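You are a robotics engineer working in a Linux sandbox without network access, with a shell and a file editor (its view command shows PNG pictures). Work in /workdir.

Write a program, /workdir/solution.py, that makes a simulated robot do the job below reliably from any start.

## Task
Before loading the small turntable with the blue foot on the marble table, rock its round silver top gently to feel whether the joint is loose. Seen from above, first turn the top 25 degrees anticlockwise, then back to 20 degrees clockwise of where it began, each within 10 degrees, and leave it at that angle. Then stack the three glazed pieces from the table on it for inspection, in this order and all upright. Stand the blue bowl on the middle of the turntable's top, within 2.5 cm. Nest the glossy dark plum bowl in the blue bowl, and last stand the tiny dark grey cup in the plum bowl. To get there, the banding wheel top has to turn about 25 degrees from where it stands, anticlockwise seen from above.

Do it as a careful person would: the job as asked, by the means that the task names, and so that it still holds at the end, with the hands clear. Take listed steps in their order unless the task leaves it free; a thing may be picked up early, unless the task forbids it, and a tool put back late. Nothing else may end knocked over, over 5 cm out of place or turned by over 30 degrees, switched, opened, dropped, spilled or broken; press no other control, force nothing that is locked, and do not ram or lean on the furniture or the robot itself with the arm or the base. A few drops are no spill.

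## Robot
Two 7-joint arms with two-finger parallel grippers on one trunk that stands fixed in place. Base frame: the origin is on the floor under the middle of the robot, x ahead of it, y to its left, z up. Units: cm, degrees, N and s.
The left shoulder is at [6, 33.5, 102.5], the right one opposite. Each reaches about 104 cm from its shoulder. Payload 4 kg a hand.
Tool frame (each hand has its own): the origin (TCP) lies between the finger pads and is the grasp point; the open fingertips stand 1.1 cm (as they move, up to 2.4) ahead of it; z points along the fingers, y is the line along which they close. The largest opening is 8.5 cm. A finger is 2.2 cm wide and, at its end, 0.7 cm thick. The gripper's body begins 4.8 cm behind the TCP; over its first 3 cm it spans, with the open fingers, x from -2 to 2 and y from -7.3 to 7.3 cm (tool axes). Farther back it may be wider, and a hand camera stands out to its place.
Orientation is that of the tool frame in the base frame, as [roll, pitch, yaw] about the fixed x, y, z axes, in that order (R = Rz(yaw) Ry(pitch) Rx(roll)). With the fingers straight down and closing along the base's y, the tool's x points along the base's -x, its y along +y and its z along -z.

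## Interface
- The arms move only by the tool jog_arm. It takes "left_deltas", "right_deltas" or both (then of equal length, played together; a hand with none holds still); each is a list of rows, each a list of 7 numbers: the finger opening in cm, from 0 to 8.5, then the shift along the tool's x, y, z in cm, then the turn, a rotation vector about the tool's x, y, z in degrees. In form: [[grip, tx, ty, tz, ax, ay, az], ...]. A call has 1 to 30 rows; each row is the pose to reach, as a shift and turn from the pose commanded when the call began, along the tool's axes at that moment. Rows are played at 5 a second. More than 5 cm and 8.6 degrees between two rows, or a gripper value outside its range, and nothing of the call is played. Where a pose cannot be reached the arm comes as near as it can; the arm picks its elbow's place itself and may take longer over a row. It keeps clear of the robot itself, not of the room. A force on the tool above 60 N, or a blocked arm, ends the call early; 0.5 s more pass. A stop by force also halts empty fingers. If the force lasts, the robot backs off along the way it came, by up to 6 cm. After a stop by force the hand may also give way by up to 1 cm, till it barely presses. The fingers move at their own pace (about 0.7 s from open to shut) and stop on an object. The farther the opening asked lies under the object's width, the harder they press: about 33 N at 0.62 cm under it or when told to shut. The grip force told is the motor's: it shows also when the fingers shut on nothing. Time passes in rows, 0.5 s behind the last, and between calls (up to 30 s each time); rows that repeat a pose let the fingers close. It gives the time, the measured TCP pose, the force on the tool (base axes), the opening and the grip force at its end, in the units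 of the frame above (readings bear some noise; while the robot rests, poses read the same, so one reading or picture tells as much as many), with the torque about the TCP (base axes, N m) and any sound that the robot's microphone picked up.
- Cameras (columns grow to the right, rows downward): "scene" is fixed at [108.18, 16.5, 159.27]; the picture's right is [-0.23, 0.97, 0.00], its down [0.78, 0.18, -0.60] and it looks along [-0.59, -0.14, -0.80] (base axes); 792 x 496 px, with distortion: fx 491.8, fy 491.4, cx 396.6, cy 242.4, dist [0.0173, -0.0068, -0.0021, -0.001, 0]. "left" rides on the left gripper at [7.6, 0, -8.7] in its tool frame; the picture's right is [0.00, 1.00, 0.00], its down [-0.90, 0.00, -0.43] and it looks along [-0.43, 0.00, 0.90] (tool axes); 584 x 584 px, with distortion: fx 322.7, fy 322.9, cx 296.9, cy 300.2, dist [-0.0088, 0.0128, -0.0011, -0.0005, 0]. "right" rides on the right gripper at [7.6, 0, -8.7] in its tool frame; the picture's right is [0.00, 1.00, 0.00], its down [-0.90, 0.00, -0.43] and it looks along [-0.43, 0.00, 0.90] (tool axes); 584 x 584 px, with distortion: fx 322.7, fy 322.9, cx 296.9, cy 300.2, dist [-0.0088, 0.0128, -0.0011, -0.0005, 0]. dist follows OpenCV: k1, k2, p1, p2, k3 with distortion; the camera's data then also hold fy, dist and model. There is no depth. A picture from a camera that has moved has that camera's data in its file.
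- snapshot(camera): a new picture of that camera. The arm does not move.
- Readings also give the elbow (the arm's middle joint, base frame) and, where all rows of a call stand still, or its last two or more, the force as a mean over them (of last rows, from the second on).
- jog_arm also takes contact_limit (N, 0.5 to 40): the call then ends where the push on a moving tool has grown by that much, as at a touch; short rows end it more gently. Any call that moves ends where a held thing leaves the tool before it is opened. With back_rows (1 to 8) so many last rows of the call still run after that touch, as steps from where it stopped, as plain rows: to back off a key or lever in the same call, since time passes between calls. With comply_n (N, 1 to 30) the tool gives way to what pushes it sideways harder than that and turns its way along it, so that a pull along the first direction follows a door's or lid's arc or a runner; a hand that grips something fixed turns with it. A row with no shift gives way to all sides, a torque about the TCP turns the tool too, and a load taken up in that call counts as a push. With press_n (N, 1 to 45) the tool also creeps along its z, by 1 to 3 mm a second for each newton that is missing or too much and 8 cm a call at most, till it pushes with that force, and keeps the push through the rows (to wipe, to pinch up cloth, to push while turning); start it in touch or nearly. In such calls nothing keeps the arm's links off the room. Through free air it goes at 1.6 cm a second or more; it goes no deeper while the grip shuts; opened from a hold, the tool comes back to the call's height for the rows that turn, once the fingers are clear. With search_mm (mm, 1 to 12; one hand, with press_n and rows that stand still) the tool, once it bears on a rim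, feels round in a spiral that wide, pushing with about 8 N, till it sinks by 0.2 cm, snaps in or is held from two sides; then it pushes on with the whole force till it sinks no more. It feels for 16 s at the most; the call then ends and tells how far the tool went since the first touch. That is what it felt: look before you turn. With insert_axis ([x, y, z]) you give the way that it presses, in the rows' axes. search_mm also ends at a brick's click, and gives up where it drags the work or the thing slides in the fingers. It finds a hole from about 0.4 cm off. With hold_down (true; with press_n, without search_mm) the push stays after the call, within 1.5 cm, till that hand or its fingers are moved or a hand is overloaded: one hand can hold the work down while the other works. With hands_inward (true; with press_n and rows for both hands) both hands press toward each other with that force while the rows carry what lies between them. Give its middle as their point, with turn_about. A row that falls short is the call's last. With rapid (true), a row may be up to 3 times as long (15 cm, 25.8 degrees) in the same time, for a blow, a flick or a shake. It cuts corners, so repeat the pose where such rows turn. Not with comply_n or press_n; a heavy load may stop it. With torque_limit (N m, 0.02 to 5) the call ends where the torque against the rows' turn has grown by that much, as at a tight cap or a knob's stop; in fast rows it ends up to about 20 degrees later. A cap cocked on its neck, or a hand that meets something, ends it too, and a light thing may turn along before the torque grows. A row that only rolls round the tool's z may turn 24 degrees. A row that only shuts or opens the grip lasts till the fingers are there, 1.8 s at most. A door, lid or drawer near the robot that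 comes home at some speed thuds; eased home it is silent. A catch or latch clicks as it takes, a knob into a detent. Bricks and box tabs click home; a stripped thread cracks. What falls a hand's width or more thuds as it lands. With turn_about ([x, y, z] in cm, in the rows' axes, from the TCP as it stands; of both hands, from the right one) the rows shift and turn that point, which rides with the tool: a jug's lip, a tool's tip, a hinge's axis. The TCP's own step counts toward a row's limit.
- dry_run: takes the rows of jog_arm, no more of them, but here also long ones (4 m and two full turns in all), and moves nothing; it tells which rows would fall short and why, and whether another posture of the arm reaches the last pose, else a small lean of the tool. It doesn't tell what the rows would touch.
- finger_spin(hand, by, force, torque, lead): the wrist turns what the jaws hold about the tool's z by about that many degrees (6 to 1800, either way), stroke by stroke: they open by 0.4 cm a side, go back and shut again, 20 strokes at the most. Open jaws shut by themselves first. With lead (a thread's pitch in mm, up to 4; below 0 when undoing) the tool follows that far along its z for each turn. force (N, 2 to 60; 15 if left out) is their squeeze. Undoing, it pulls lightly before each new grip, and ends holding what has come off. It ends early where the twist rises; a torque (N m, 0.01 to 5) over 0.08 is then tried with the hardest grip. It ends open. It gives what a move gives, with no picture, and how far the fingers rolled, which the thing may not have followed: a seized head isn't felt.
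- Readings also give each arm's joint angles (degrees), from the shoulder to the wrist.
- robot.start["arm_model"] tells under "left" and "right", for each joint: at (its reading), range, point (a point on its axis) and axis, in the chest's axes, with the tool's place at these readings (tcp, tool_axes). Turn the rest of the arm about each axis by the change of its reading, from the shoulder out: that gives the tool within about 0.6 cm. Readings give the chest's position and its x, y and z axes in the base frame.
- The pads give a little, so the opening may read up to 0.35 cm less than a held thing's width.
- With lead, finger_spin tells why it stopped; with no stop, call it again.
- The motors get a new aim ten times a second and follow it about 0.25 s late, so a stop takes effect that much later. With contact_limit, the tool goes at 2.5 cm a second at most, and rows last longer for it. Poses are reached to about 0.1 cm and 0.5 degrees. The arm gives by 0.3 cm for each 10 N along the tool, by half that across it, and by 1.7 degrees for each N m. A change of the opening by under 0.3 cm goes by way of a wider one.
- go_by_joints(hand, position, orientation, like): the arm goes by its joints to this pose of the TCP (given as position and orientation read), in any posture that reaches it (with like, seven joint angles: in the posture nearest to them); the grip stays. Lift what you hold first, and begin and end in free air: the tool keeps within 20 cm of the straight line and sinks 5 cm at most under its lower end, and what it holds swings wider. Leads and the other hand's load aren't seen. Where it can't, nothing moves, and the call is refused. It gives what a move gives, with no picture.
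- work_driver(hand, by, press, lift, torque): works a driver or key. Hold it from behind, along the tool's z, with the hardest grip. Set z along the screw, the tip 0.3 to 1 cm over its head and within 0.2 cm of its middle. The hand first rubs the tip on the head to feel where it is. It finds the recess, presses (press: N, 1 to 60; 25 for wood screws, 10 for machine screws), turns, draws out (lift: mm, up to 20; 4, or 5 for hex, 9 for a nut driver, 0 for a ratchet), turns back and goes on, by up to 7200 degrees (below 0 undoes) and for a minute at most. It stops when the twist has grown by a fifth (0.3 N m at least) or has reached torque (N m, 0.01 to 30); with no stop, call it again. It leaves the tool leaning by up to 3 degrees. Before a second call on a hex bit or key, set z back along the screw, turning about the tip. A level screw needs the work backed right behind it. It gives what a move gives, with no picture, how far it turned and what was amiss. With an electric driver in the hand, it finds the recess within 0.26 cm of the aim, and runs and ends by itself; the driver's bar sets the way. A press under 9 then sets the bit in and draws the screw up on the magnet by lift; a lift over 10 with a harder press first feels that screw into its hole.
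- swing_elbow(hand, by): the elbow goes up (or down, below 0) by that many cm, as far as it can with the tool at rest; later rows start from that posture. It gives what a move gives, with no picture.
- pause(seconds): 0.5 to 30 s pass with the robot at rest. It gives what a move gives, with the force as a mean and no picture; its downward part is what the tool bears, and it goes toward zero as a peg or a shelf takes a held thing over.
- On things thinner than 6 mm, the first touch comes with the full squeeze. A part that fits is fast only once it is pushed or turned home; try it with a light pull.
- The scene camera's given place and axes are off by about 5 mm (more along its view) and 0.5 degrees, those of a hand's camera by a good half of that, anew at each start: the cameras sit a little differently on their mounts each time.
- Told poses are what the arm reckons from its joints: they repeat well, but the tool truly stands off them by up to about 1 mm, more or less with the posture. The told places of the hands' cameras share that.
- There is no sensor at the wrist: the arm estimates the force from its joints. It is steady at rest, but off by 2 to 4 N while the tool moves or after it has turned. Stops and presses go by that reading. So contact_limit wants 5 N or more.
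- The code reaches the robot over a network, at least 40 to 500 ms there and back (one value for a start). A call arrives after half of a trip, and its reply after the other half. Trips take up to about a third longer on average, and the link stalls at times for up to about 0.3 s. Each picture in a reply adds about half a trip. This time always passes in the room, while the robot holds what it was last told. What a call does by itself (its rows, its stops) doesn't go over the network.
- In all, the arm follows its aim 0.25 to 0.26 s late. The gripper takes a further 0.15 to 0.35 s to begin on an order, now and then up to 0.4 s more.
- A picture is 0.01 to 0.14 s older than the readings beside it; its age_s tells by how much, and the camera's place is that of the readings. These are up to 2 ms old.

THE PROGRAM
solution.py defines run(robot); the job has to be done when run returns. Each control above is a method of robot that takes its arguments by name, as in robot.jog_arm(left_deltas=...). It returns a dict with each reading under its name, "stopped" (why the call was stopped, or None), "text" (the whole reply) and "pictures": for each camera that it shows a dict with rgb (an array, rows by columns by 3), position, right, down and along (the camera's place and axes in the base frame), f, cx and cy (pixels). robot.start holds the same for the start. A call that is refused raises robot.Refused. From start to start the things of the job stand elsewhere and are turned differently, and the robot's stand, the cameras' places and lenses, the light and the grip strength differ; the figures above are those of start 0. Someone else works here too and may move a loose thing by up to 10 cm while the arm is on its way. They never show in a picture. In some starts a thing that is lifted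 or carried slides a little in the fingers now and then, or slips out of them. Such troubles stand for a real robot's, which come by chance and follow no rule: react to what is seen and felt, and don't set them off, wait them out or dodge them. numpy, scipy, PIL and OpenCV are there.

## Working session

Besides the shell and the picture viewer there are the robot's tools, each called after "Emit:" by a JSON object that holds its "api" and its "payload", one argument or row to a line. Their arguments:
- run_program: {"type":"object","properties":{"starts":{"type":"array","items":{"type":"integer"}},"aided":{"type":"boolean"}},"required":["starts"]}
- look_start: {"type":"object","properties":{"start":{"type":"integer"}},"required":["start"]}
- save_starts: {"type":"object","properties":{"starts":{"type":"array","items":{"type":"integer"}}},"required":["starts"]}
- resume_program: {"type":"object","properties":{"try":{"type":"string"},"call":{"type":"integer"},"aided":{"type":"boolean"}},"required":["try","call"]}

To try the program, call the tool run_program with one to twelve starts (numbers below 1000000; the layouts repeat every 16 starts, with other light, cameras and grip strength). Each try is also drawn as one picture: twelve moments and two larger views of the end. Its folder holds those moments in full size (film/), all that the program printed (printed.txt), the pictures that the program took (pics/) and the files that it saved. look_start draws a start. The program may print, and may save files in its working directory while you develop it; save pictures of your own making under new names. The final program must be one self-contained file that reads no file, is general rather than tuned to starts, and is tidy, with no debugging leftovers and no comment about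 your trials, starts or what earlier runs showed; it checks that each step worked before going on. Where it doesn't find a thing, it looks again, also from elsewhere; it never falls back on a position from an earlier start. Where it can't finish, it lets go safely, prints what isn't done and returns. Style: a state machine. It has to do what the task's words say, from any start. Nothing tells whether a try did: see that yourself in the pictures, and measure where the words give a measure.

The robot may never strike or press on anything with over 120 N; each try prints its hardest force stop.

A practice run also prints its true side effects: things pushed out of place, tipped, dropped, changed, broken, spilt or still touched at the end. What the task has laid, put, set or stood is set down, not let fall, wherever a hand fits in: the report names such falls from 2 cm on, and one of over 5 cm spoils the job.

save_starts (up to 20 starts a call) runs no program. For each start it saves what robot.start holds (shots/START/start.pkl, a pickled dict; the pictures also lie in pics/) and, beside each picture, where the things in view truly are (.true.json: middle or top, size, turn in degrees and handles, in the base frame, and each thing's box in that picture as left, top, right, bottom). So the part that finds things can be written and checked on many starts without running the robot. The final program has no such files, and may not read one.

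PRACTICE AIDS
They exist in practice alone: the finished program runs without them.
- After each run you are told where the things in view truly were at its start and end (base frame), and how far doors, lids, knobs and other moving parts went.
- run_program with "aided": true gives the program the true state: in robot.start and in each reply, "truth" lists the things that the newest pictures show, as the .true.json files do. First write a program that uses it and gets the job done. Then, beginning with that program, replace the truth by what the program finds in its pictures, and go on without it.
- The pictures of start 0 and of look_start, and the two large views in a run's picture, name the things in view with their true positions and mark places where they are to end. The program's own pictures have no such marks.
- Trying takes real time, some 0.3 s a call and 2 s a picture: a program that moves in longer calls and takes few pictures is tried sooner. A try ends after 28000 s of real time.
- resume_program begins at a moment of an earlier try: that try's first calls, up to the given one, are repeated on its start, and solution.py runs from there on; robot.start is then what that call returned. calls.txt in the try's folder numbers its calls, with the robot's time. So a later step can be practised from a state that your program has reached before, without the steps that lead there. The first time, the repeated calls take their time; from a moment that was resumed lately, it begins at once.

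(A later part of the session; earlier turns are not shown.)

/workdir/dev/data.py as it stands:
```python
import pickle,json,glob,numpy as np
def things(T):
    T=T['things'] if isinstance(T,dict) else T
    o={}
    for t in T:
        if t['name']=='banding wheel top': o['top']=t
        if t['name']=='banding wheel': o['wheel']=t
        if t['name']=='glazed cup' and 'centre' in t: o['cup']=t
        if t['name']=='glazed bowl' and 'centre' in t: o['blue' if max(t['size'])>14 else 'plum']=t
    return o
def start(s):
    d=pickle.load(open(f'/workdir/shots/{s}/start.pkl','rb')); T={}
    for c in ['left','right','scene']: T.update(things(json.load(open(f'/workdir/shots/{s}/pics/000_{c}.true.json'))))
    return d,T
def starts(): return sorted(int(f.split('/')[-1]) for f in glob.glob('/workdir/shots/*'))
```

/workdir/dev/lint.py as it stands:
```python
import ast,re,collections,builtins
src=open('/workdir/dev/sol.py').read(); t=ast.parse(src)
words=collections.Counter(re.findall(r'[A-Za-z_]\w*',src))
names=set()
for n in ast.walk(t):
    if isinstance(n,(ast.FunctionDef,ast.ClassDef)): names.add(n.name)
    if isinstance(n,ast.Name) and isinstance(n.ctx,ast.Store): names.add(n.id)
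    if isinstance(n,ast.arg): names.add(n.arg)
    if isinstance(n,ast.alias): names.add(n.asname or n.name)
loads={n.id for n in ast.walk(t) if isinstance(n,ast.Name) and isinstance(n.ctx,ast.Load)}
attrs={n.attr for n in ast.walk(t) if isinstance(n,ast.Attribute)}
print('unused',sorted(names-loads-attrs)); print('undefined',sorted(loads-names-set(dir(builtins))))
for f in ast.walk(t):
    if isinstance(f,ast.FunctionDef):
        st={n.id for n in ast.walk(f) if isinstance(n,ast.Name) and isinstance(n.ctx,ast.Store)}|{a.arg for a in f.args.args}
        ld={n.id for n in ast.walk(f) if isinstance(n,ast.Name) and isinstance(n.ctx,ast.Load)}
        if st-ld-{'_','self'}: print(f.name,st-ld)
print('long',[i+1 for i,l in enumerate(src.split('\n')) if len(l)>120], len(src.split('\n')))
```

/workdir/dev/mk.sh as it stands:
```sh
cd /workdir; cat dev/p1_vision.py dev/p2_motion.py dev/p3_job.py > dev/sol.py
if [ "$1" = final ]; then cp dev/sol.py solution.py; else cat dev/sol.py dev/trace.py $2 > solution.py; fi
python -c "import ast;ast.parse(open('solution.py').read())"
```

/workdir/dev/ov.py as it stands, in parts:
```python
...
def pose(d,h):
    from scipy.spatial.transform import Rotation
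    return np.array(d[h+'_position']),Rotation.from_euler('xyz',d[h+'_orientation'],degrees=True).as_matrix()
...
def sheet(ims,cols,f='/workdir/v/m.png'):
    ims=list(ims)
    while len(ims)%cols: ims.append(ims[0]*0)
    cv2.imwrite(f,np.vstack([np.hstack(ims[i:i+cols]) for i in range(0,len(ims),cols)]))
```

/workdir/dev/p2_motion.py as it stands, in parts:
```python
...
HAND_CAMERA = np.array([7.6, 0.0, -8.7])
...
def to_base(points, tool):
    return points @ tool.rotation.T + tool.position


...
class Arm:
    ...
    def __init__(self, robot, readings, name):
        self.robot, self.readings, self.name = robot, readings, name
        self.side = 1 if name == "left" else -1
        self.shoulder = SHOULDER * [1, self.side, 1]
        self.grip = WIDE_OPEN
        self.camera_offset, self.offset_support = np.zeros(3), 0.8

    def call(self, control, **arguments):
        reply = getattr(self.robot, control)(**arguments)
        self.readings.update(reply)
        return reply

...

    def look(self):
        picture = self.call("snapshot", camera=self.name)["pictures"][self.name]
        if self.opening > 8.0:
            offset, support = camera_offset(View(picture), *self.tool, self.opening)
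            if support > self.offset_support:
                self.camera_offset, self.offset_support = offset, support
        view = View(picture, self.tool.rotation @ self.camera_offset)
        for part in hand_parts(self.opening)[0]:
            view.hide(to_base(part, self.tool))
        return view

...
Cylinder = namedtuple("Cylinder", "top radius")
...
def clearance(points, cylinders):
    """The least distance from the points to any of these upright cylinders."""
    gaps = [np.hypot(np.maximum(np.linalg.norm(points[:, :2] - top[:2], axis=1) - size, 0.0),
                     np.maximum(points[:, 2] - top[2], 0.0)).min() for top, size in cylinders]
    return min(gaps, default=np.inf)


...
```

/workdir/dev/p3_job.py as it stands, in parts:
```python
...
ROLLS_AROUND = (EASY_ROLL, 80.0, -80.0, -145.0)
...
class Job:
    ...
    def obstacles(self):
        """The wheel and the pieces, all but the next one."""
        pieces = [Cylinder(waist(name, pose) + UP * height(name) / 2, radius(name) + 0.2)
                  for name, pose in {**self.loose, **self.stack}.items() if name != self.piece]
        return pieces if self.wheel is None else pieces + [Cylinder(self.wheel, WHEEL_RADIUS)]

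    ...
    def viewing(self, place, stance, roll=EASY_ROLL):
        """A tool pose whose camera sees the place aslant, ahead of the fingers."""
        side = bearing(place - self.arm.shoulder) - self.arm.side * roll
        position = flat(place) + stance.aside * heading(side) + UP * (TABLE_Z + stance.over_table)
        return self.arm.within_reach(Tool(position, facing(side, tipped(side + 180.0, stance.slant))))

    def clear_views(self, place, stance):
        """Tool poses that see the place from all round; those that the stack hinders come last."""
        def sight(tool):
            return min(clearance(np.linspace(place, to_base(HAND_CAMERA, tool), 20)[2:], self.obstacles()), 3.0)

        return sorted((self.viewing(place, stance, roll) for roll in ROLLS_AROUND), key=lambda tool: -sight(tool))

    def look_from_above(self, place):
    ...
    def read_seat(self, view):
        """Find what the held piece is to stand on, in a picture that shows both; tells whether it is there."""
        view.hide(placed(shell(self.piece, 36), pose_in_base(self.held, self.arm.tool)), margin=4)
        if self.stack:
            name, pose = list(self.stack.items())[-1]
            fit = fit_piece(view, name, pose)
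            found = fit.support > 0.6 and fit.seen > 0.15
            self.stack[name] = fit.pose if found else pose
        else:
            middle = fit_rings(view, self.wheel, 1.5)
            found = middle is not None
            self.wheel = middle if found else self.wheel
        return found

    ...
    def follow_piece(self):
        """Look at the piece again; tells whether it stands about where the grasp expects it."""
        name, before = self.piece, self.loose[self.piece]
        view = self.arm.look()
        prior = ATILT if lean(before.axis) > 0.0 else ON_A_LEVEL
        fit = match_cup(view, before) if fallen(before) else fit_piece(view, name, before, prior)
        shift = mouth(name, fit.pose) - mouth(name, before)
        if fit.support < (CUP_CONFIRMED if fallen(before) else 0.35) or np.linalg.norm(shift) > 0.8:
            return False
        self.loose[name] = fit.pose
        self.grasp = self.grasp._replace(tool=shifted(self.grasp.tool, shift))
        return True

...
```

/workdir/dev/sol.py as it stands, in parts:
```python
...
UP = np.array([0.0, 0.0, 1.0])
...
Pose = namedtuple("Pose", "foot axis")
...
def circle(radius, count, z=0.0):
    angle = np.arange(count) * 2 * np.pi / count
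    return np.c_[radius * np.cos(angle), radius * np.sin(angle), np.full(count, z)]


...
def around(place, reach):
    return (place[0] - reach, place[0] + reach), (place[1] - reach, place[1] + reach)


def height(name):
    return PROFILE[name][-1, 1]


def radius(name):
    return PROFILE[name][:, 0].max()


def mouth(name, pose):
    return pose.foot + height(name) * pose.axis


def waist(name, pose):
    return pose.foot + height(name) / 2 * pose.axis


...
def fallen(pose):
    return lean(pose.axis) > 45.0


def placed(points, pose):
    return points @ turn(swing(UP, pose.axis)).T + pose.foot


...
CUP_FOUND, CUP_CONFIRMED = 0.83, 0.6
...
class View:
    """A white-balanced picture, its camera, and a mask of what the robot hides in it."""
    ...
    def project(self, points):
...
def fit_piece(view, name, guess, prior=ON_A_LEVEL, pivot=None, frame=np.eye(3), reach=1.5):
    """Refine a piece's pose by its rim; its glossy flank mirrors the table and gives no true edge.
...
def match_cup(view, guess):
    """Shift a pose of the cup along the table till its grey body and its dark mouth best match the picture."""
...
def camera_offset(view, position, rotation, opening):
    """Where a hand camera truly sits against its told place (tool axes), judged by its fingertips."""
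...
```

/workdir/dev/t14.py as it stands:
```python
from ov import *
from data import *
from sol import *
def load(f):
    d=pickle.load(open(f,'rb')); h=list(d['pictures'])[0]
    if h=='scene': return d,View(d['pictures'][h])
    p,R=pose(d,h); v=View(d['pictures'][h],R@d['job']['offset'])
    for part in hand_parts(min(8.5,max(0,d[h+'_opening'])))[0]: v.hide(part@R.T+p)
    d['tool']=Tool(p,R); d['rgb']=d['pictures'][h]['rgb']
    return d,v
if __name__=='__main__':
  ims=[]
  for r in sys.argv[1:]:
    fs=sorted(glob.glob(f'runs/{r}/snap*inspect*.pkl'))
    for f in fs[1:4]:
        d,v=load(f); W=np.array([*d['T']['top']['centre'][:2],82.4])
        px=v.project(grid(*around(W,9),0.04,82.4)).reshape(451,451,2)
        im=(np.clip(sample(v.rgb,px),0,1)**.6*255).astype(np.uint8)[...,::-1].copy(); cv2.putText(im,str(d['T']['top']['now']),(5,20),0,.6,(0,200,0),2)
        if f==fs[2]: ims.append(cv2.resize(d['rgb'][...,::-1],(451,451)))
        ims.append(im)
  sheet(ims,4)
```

```bash
cd /workdir; awk '/SET_DOWN plum/{f=1} f' runs/028_start237/log.txt | cut -c1-260 | head -70; cat > dev/t41.py <<'E'
from t14 import *
ims=[]
for f in sys.argv[1:]:
    d,v=load(glob.glob('runs/'+f+'*')[0]); j=d['job']
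    im=(np.clip(v.rgb,0,1)**.6*255)[...,::-1].astype(np.uint8).copy()
    for name,p in j['stack'].items():
        for q in v.project(placed(circle(radius(name),60,height(name)-0.2),Pose(*p))): cv2.circle(im,(int(q[0]),int(q[1])),1,(0,255,0),-1)
    ims.append(im)
sheet(ims,len(ims))
E
python dev/t41.py 028_start237/snap086 028_start237/snap088
```

```text
SET_DOWN plum
  61 snap r t=133.5 plum=([55.1,-4.0,96.2],-116.0,1) 
    > read_hold [-0.14  4.49  8.51] plum@[55.05 -3.96 96.03] lean 0.4 err [-0.05  0.04 -0.17] true 1
    > read_seat True [55.   -3.97 83.  ]
  62 jog_ r t=137.7 P=[50.51,-8.49,93.19] o=0.39 F=[2.3,-2.9,-2.4] J6,7=[53.3,71.5] plum=([55.1,-3.9,89.1],-116.0,1) 
  63 snap r t=137.7 plum=([55.1,-4.0,89.1],-116.0,1) 
    > read_hold [-0.11  4.49  8.57] plum@[55.07 -3.84 88.89] lean 0.5 err [-0.03  0.16 -0.21] true 1
  64 jog_ r t=140.6 P=[50.59,-8.44,91.63] o=0.39 F=[1.9,1.1,-1.8] J6,7=[51.8,70.2] plum=([55.2,-4.0,87.5],-116.0,1) 
  65 jog_ r t=142.7 P=[50.59,-8.45,91.65] o=3.0 F=[0.5,0.2,0.2] J6,7=[51.8,70.3] top=69.0 blue=([55.1,-3.9,85.6],48.0,0) plum=([55.1,-3.8,86.0],-117.0,1) 
  66 jog_ r t=146.3 P=[49.95,-9.1,94.94] o=3.0 F=[-1.1,1.5,0.6] J6,7=[55.5,73.0] 
  67 jog_ r t=147.5 P=[49.86,-9.09,99.07] o=3.0 F=[0.5,-0.1,0.1] J6,7=[61.1,76.1] 
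INSPECT cup
  68 jog_ r t=150.7 P=[49.09,-5.11,97.96] o=8.52 F=[2.6,-2.8,1.9] J6,7=[65.6,108.8] 
  69 snap r t=150.7 
    > read_wheel [54.92 -4.01 82.4 ] angle -22.0 true -21.0 blue@[55.   -3.93 85.55] lean 0.0 err [-0.1  -0.03 -0.05] true 0 | plum@[54.96 -3.82 86.1 ] lean 2.8 err [-0.14 -0.02  0.1 ] true 1
  70 snap r t=150.7 
FIND_PIECE cup
  71 snap s t=150.7 
  72 jog_ r t=154.7 P=[49.73,-0.29,109.9] o=8.52 F=[1.9,-3.6,2.4] J6,7=[87.6,106.9] 
  73 snap r t=154.7 
APPROACH cup
    > grasp left 7.0 cam -135 tip 0 inward 0 roll 108 stretch 45.3 fit True room 3.7 risk 0.0000 0.1s cup@[45.59 13.15 78.3 ] lean 0.0 err [-0.01 -0.15  0.  ] true 0
  74 jog_ r t=159.9 P=[40.09,-35.98,109.98] o=8.52 F=[0.0,2.5,1.6] J6,7=[89.1,111.4] 
  75 jog_ l t=163.4 P=[45.59,13.12,98.99] o=7.05 F=[1.0,-1.1,-0.7] J6,7=[69.1,96.5] 
  76 jog_ l t=166.6 P=[45.59,13.18,84.73] o=7.05 F=[1.6,-0.4,-1.0] J6,7=[46.6,90.5] 
  77 snap l t=166.6 
    > follow_piece True cup@[45.06 13.58 78.3 ] lean 0.0 err [-0.54  0.28 -0.  ] true 0
PICK_UP cup
  78 jog_ l t=171.0 P=[45.05,13.6,79.65] o=7.05 F=[-0.6,-0.8,0.3] J6,7=[38.4,87.2] 
  79 snap l t=171.0 
    > follow_piece True cup@[44.84 13.43 78.3 ] lean 0.0 err [-0.76  0.13 -0.  ] true 0
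  80 jog_ l t=173.6 P=[45.09,13.6,79.71] o=4.77 F=[-0.9,-1.0,0.2] J6,7=[38.4,87.2] cup=([45.2,13.7,78.3],-118.0,0) 
  81 jog_ l t=175.6 P=[45.12,13.62,81.72] o=4.77 F=[-1.0,-0.1,-2.0] J6,7=[41.4,88.4] cup=([45.2,13.7,80.3],-118.0,0) 
LIFT cup
  82 snap l t=175.6 
    > read_hold [0.29 0.06 3.71] cup@[44.87 13.45 80.31] lean 0.0 err [-0.33 -0.25  0.01] true 0
  83 jog_ l t=179.4 P=[45.08,13.59,97.43] o=4.77 F=[0.1,-1.4,0.2] J6,7=[66.2,95.7] cup=([45.2,13.7,96.1],-118.0,0) 
  84 snap l t=179.4 cup=([45.2,13.7,96.0],-118.0,0) 
    > read_hold [0.29 0.06 3.71] cup@[44.83 13.42 96.02] lean 0.0 err [-0.37 -0.28  0.02] true 0
CARRY cup
  85 jog_ l t=184.0 P=[55.17,-3.67,97.35] o=4.77 F=[-0.8,-0.2,0.0] J6,7=[85.2,97.2] cup=([55.3,-3.6,96.0],-129.0,0) 
SET_DOWN cup
  86 snap l t=184.0 cup=([55.3,-3.6,96.0],-128.0,0) 
    > read_hold [0.29 0.06 3.71] cup@[54.9  -3.79 95.94] lean 0.2 err [-0.4  -0.19 -0.06] true 0
    > read_seat True [54.98 -3.02 83.86]
  87 jog_ l t=187.3 P=[55.29,-2.82,90.61] o=4.77 F=[-1.4,-1.3,0.3] J6,7=[75.1,96.1] cup=([55.4,-2.8,89.2],-128.0,0) 
  88 snap l t=187.3 
    > read_hold [0.29 0.06 3.71] cup@[55.01 -2.94 89.2 ] lean 0.2 err [-0.39 -0.14  0.  ] true 0
  89 jog_ l t=193.0 P=[55.28,-2.89,88.08] o=4.77 F=[1.1,-0.7,-0.1] J6,7=[71.8,95.5] cup=([55.4,-2.8,86.7],-128.0,0) 
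  90 jog_ l t=195.9 P=[55.24,-2.94,87.43] o=4.77 F=[-1.2,1.0,1.2] J6,7=[70.6,94.9] plum=([55.1,-3.8,85.9],-117.0,1) cup=([55.4,-2.9,86.1],-128.0,0) stopped in row 11 (left hand): the force on the tool changed by as much as was asked; the 
  91 jog_ l t=197.8 P=[55.23,-2.95,87.44] o=5.76 F=[-0.5,0.7,-0.2] J6,7=[70.6,94.9] top=69.3 cup=([55.3,-2.8,86.0],-128.0,1) 
  92 jog_ l t=200.6 P=[55.26,-2.88,90.94] o=5.76 F=[-1.1,0.7,-0.5] J6,7=[75.2,95.8] 
  93 jog_ l t=202.2 P=[55.24,-2.99,99.0] o=5.76 F=[-1.0,1.9,-0.3] J6,7=[87.4,98.1] 
INSPECT None
  94 jog_ l t=203.8 P=[50.12,-7.54,98.04] o=8.52 F=[-0.3,0.5,-0.1] J6,7=[82.6,78.3] 
  95 snap l t=203.8 
    > read_wheel [54.84 -4.02 82.4 ] angle -23.0 true -20.7 blue@[54.86 -3.94 85.55] lean 0.0 err [-0.24 -0.04 -0.05] true 0 | plum@[55.   -3.86 85.95] lean 3.5 err [-0.1  -0.06  0.05] true 1 | cup@[55.15 -2.91 86.02] lean 0.0 err [-0.15 -0.11  0.02] true 1
FINISH None
  96 jog_ l t=209.8 P=[40.12,35.96,110.19] o=8.52 F=[-0.1,0.4,-1.4] J6,7=[83.9,139.1] 
END [] {'top': ([55.0, -4.0, 81.7], None, 69.3), 'blue': ([55.1, -3.9, 85.6], 0, None), 'plum': ([55.1, -3.8, 85.9], 1, None), 'cup': ([55.3, -2.8, 86.0], 1, None), 'wheel': ([55.0, -4.0, 78.1], 0, None)}
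```

View /workdir/v/m.png

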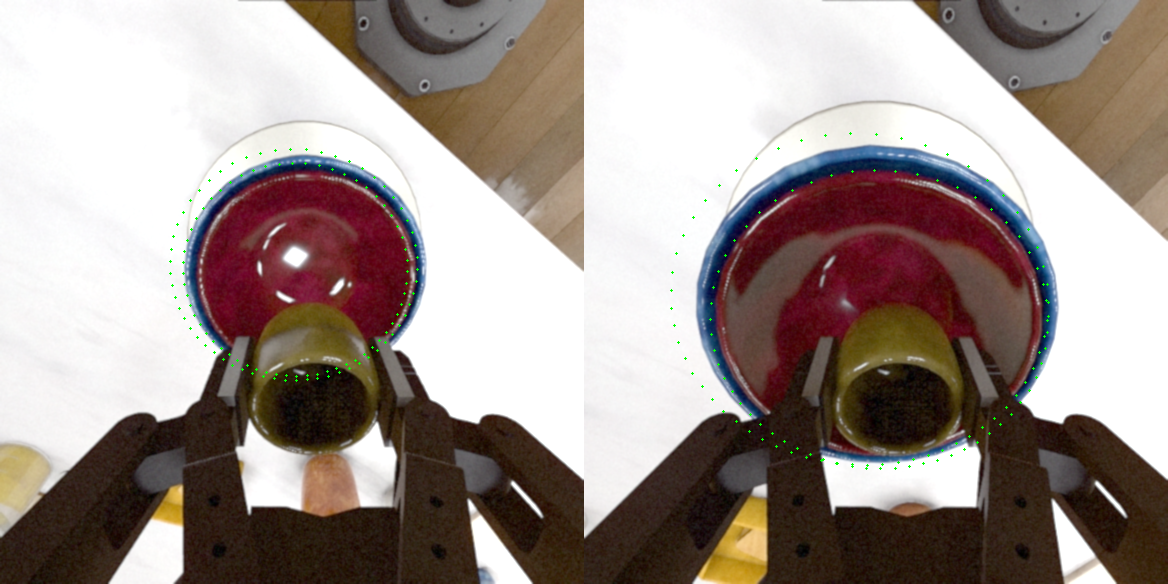

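```bash
cd /workdir; cat dev/data.py | head -40; cat > dev/t42.py <<'E'
from t14 import *
S=[]
for f in sorted(glob.glob('shots/*/start.pkl'),key=lambda f:int(f.split('/')[1])):
    d=pickle.load(open(f,'rb')); s=f.split('/')[1]; o=''
    for h in('left','right'):
        p,R=pose(d,h)
        off,sup=camera_offset(View(d['pictures'][h]),p,R,min(8.5,d[h+'_opening']))
        ref=None
        for r in sorted(glob.glob(f'runs/*_start{s}/snap*_{h}_*.pkl'))[::-1][:1]:
            j=pickle.load(open(r,'rb')).get('job',{}); ref=j.get('offset')
        o+=f' {h[0]} {sup:.2f} {np.round(off,2)} ref {None if ref is None else np.round(ref,2)}'
        S.append(sup)
    if 'ref [' in o or min(S[-2:])<0.8: print(s,o)
print(np.mean(np.array(S)>0.8),len(S))
E
python dev/t42.py
```

```text
import pickle,json,glob,numpy as np
def things(T):
    T=T['things'] if isinstance(T,dict) else T
    o={}
    for t in T:
        if t['name']=='banding wheel top': o['top']=t
        if t['name']=='banding wheel': o['wheel']=t
        if t['name']=='glazed cup' and 'centre' in t: o['cup']=t
        if t['name']=='glazed bowl' and 'centre' in t: o['blue' if max(t['size'])>14 else 'plum']=t
    return o
def start(s):
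    d=pickle.load(open(f'/workdir/shots/{s}/start.pkl','rb')); T={}
    for c in ['left','right','scene']: T.update(things(json.load(open(f'/workdir/shots/{s}/pics/000_{c}.true.json'))))
    return d,T
def starts(): return sorted(int(f.split('/')[-1]) for f in glob.glob('/workdir/shots/*'))
0  l 0.94 [-0.25  0.3   0.15] ref [-0.25  0.38  0.18] r 1.00 [ 0.2   0.26 -0.16] ref [ 0.22  0.26 -0.17]
1  l 1.00 [-0.24 -0.08  0.13] ref [-0.27  0.01  0.15] r 0.92 [-0.13  0.12  0.15] ref [-0.11  0.15  0.14]
2  l 0.97 [-0.01  0.18  0.43] ref [-0.03  0.12  0.4 ] r 0.81 [ 0.19  0.08 -0.01] ref [0.2  0.06 0.04]
3  l 0.80 [-0.09 -0.18 -0.29] ref [-0.07 -0.23 -0.33] r 0.62 [-0.12  0.18 -0.2 ] ref [-0.11  0.22 -0.17]
4  l 1.00 [-0.2   0.04  0.  ] ref [-0.28 -0.01 -0.04] r 1.00 [-0.17 -0.19  0.54] ref [-0.21 -0.24  0.56]
5  l 0.82 [-0.2   0.2  -0.09] ref [-0.18  0.15 -0.07] r 1.00 [-0.09  0.12  0.18] ref [-0.07  0.14  0.25]
6  l 0.92 [ 0.08  0.16 -0.71] ref [ 0.07  0.1  -0.67] r 0.86 [ 0.09 -0.02  0.22] ref [ 0.06 -0.03  0.29]
7  l 0.98 [-0.24  0.11  0.33] ref [-0.18  0.1   0.37] r 0.80 [ 0.02 -0.07 -0.19] ref [ 0.02 -0.04 -0.18]
8  l 0.99 [-0.12  0.14  0.13] ref [-0.1   0.14  0.14] r 0.85 [-0.    0.01  0.36] ref [0.03 0.02 0.3 ]
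9  l 1.00 [-0.02 -0.17  0.02] ref [-0.07 -0.19  0.04] r 0.83 [-0.03  0.22  0.02] ref [-0.01  0.24  0.06]
10  l 0.82 [0.12 0.18 0.06] ref [0.07 0.16 0.02] r 0.84 [-0.23  0.1   0.27] ref [-0.29  0.15  0.29]
11  l 0.95 [ 0.   -0.12  0.15] ref [-0.02 -0.1   0.17] r 1.00 [0.05 0.   0.05] ref [0.07 0.01 0.07]
12  l 0.93 [-0.29 -0.02  0.33] ref [-0.24 -0.02  0.3 ] r 0.81 [ 0.09  0.39 -0.65] ref [ 0.14  0.33 -0.61]
13  l 0.96 [-0.33  0.01  0.19] ref [-0.3   0.02  0.12] r 0.87 [ 0.14  0.2  -0.65] ref [ 0.12  0.22 -0.63]
14  l 0.97 [ 0.01 -0.26 -0.31] ref [-0.01 -0.24 -0.32] r 1.00 [-0.22 -0.18  0.17] ref [-0.26 -0.19  0.19]
15  l 0.86 [0.19 0.1  0.37] ref [0.13 0.12 0.37] r 0.97 [-0.03 -0.17  0.22] ref [-0.01 -0.17  0.23]
16  l 1.00 [ 0.11  0.08 -0.42] ref [ 0.08  0.13 -0.46] r 1.00 [-0.    0.22  0.1 ] ref [0.02 0.22 0.08]
17  l 0.92 [-0.   -0.24  0.6 ] ref [-0.02 -0.23  0.61] r 1.00 [-0.3 -0.2  0.4] ref [-0.31 -0.16  0.4 ]
18  l 0.96 [ 0.23  0.42 -0.61] ref [ 0.22  0.39 -0.62] r 0.63 [ 0.21  0.27 -0.78] ref [ 0.24  0.3  -0.75]
19  l 0.77 [ 0.36  0.19 -0.22] ref [ 0.33  0.22 -0.28] r 0.76 [ 0.1  -0.   -0.61] ref [ 0.09 -0.04 -0.65]
20  l 1.00 [-0.28 -0.07  0.39] ref [-0.25 -0.05  0.43] r 0.77 [0.19 0.25 0.03] ref [0.2  0.3  0.02]
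21  l 0.86 [-0.48  0.02 -0.03] ref [-0.48  0.06 -0.03] r 1.00 [-0.01  0.05  0.21] ref [-0.01  0.06  0.22]
22  l 0.89 [-0.05 -0.07 -0.32] ref [-0.08 -0.06 -0.34] r 0.86 [ 0.07 -0.14  0.22] ref [ 0.04 -0.19  0.15]
23  l 0.96 [-0.15 -0.05  0.22] ref [-0.17 -0.12  0.19] r 1.00 [ 0.15  0.23 -0.09] ref [ 0.23  0.25 -0.14]
24  l 0.89 [ 0.38  0.11 -0.49] ref [ 0.34  0.12 -0.43] r 0.81 [ 0.35  0.11 -0.17] ref [ 0.39  0.15 -0.16]
25  l 0.97 [ 0.1   0.22 -0.16] ref [ 0.1   0.17 -0.15] r 0.73 [-0.18 -0.05  0.47] ref [-0.13 -0.11  0.52]
27  l 0.83 [-0.32 -0.1   0.09] ref [-0.42 -0.08  0.19] r 0.91 [ 0.2  -0.13 -0.67] ref [ 0.19 -0.09 -0.65]
35  l 0.72 [-0.37  0.1   0.09] ref None r 0.83 [ 0.05 -0.07  0.41] ref None
40  l 0.81 [-0.19  0.12 -0.26] ref None r 0.76 [ 0.39  0.09 -0.05] ref None
44  l 1.00 [-0.03  0.23  0.05] ref None r 0.73 [ 0.25  0.09 -0.19] ref None
51  l 0.75 [-0.06  0.15  0.04] ref None r 0.84 [-0.22  0.04  0.07] ref None
54  l 0.73 [-0.19 -0.05  0.16] ref None r 0.83 [-0.1  -0.09 -0.37] ref None
56  l 0.96 [ 0.11 -0.1  -0.3 ] ref None r 0.78 [0.06 0.23 0.04] ref None
0.9 120
```

```bash
cd /workdir/dev; cat ed.py; python - <<'E'
import re
def sub(f,a,b):
    s=open(f).read(); assert s.count(a)==1,(f,a,s.count(a)); open(f,'w').write(s.replace(a,b))
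sub('p2_motion.py','''        self.camera_offset, self.offset_support = np.zeros(3), 0.8
''','''        self.camera_offset, self.offset_support = np.zeros(3), 0.55
        self.calibrate(readings["pictures"][name])
''')
sub('p2_motion.py','''    def look(self):
        picture = self.call("snapshot", camera=self.name)["pictures"][self.name]
        if self.opening > 8.0:
            offset, support = camera_offset(View(picture), *self.tool, self.opening)
            if support > self.offset_support:
                self.camera_offset, self.offset_support = offset, support
        view =''','''    def calibrate(self, picture):
        """Note where the camera sits, if this picture shows the open fingers better than any before."""
        if self.opening > 8.0:
            offset, support = camera_offset(View(picture), *self.tool, self.opening)
            if support > self.offset_support:
                self.camera_offset, self.offset_support = offset, support

    def look(self):
        picture = self.call("snapshot", camera=self.name)["pictures"][self.name]
        self.calibrate(picture)
        view =''')
sub('p3_job.py','found = fit.support > 0.6 and fit.seen > 0.15','found = fit.support > 0.45 and fit.seen > 0.15')
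sub('p3_job.py','''    def clear_views(self, place, stance):
        """Tool poses that see the place from all round; those that the stack hinders come last."""
        def sight(tool):
            return min(clearance(np.linspace(place, to_base(HAND_CAMERA, tool), 20)[2:], self.obstacles()), 3.0)

        return sorted((self.viewing(place, stance, roll) for roll in ROLLS_AROUND), key=lambda tool: -sight(tool))
''','''    def sight(self, place, tool):
        """By how much the line from the tool's camera to the place clears what stands around."""
        return clearance(np.linspace(place, to_base(HAND_CAMERA, tool), 20)[2:], self.obstacles())

    def clear_views(self, place, stance):
        """Tool poses that see the place from all round; those that the stack hinders come last."""
        tools = [self.viewing(place, stance, roll) for roll in ROLLS_AROUND]
        return sorted(tools, key=lambda tool: -min(self.sight(place, tool), 3.0))
''')
sub('p3_job.py','''        """Look at the piece again; tells whether it stands about where the grasp expects it."""
''','''        """Look at the piece again; tells whether it stands about where the grasp expects it.

        Where the stack hides it from the camera, the last look counts, and the grip will tell.
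        """
''')
sub('p3_job.py','''        shift = mouth(name, fit.pose) - mouth(name, before)
        if fit.support < (CUP_CONFIRMED if fallen(before) else 0.35) or np.linalg.norm(shift) > 0.8:
            return False
''','''        if fit.support < (CUP_CONFIRMED if fallen(before) else 0.35):
            return self.sight(mouth(name, before), self.arm.tool) < 0.6
        shift = mouth(name, fit.pose) - mouth(name, before)
        if np.linalg.norm(shift) > 0.8:
            return False
''')
E
cd /workdir; bash dev/mk.sh dev; python dev/lint.py; cat > dev/t43.py <<'E'
from t14 import *
rows=[]
for f in sorted(glob.glob('runs/0[012]*/snap*_pickup-*.pkl')+glob.glob('runs/0[012]*/snap*_approach-*.pkl')):
    try: d,v=load(f)
    except Exception: continue
    j=d['job']; n=j['piece']
    if 'tool' not in d or n not in j.get('loose',{}): continue
    obs=[Cylinder(waist(k,Pose(*p))+UP*height(k)/2,radius(k)+.2) for k,p in {**j['loose'],**j['stack']}.items() if k!=n]+[Cylinder(j['wheel'],9.)]
    b=Pose(*j['loose'][n])
    s=clearance(np.linspace(mouth(n,b),to_base(HAND_CAMERA,d['tool']),20)[2:],obs)
    if s<2:
        fit=match_cup(v,b) if fallen(b) else fit_piece(v,n,b)
        t=d['T'].get(n)
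        rows.append((round(s,2),f[5:],round(fit.support,2),round(fit.seen,2),t and np.round((waist(n,fit.pose)-t['centre'])[:2],2)))
for r in sorted(rows,key=lambda r:r[0]): print(*r)
E
python dev/t43.py
```

```text
def sub(s,a,b):
    assert s.count(a)==1,(a,s.count(a)); return s.replace(a,b)
def between(s,a,b,new):
    i=s.index(a); j=s.index(b,i); return s[:i]+new+s[j:]
unused ['_', '__init__', 'approach', 'carry', 'find_piece', 'inspect', 'lift', 'pick_up', 'recover', 'set_down', 'study_fallen_cup', 'turn_wheel']
undefined ['trouble']
long [] 1369
0.0 025_start5/snap018_right_approach-cup.pkl 0.86 1.0 [ 0.02 -0.01]
0.0 025_start5/snap020_right_pickup-cup.pkl 0.85 1.0 [0.17 0.05]
0.04 028_start235/snap091_left_pickup-cup.pkl 0.19 0.42 [-0.12  0.01]
0.05 028_start235/snap103_left_pickup-cup.pkl 0.26 0.41 [-0.03 -0.07]
0.16 028_start235/snap115_left_pickup-cup.pkl 0.41 0.42 [ 0.03 -0.03]
0.34 026_start211/snap011_left_pickup-cup.pkl 0.97 0.92 [-0.14 -0.14]
0.35 024_start3/snap011_left_pickup-cup.pkl 0.98 0.8 [ 0.1  -0.02]
0.87 024_start3/snap009_left_approach-cup.pkl 0.9 1.0 [0.07 0.11]
0.87 026_start211/snap009_left_approach-cup.pkl 0.82 1.0 [-0.26 -0.24]
1.89 028_start235/snap113_left_approach-cup.pkl 0.65 0.69 [-0.05 -0.06]
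1.94 028_start235/snap101_left_approach-cup.pkl 0.66 0.7 [-0.08 -0.07]
1.94 028_start238/snap082_left_pickup-cup.pkl 0.85 1.0 [-0.03 -0.05]
1.98 028_start235/snap089_left_approach-cup.pkl 0.62 0.69 [-0.05 -0.05]
```

```bash
cd /workdir; bash dev/mk.sh final; cp solution.py dev/cand_029.py; grep -n -i -E 'truth|pickle|open\(|trace|debug|start [0-9]' solution.py; wc -l solution.py
```

```text
1368 solution.py
```

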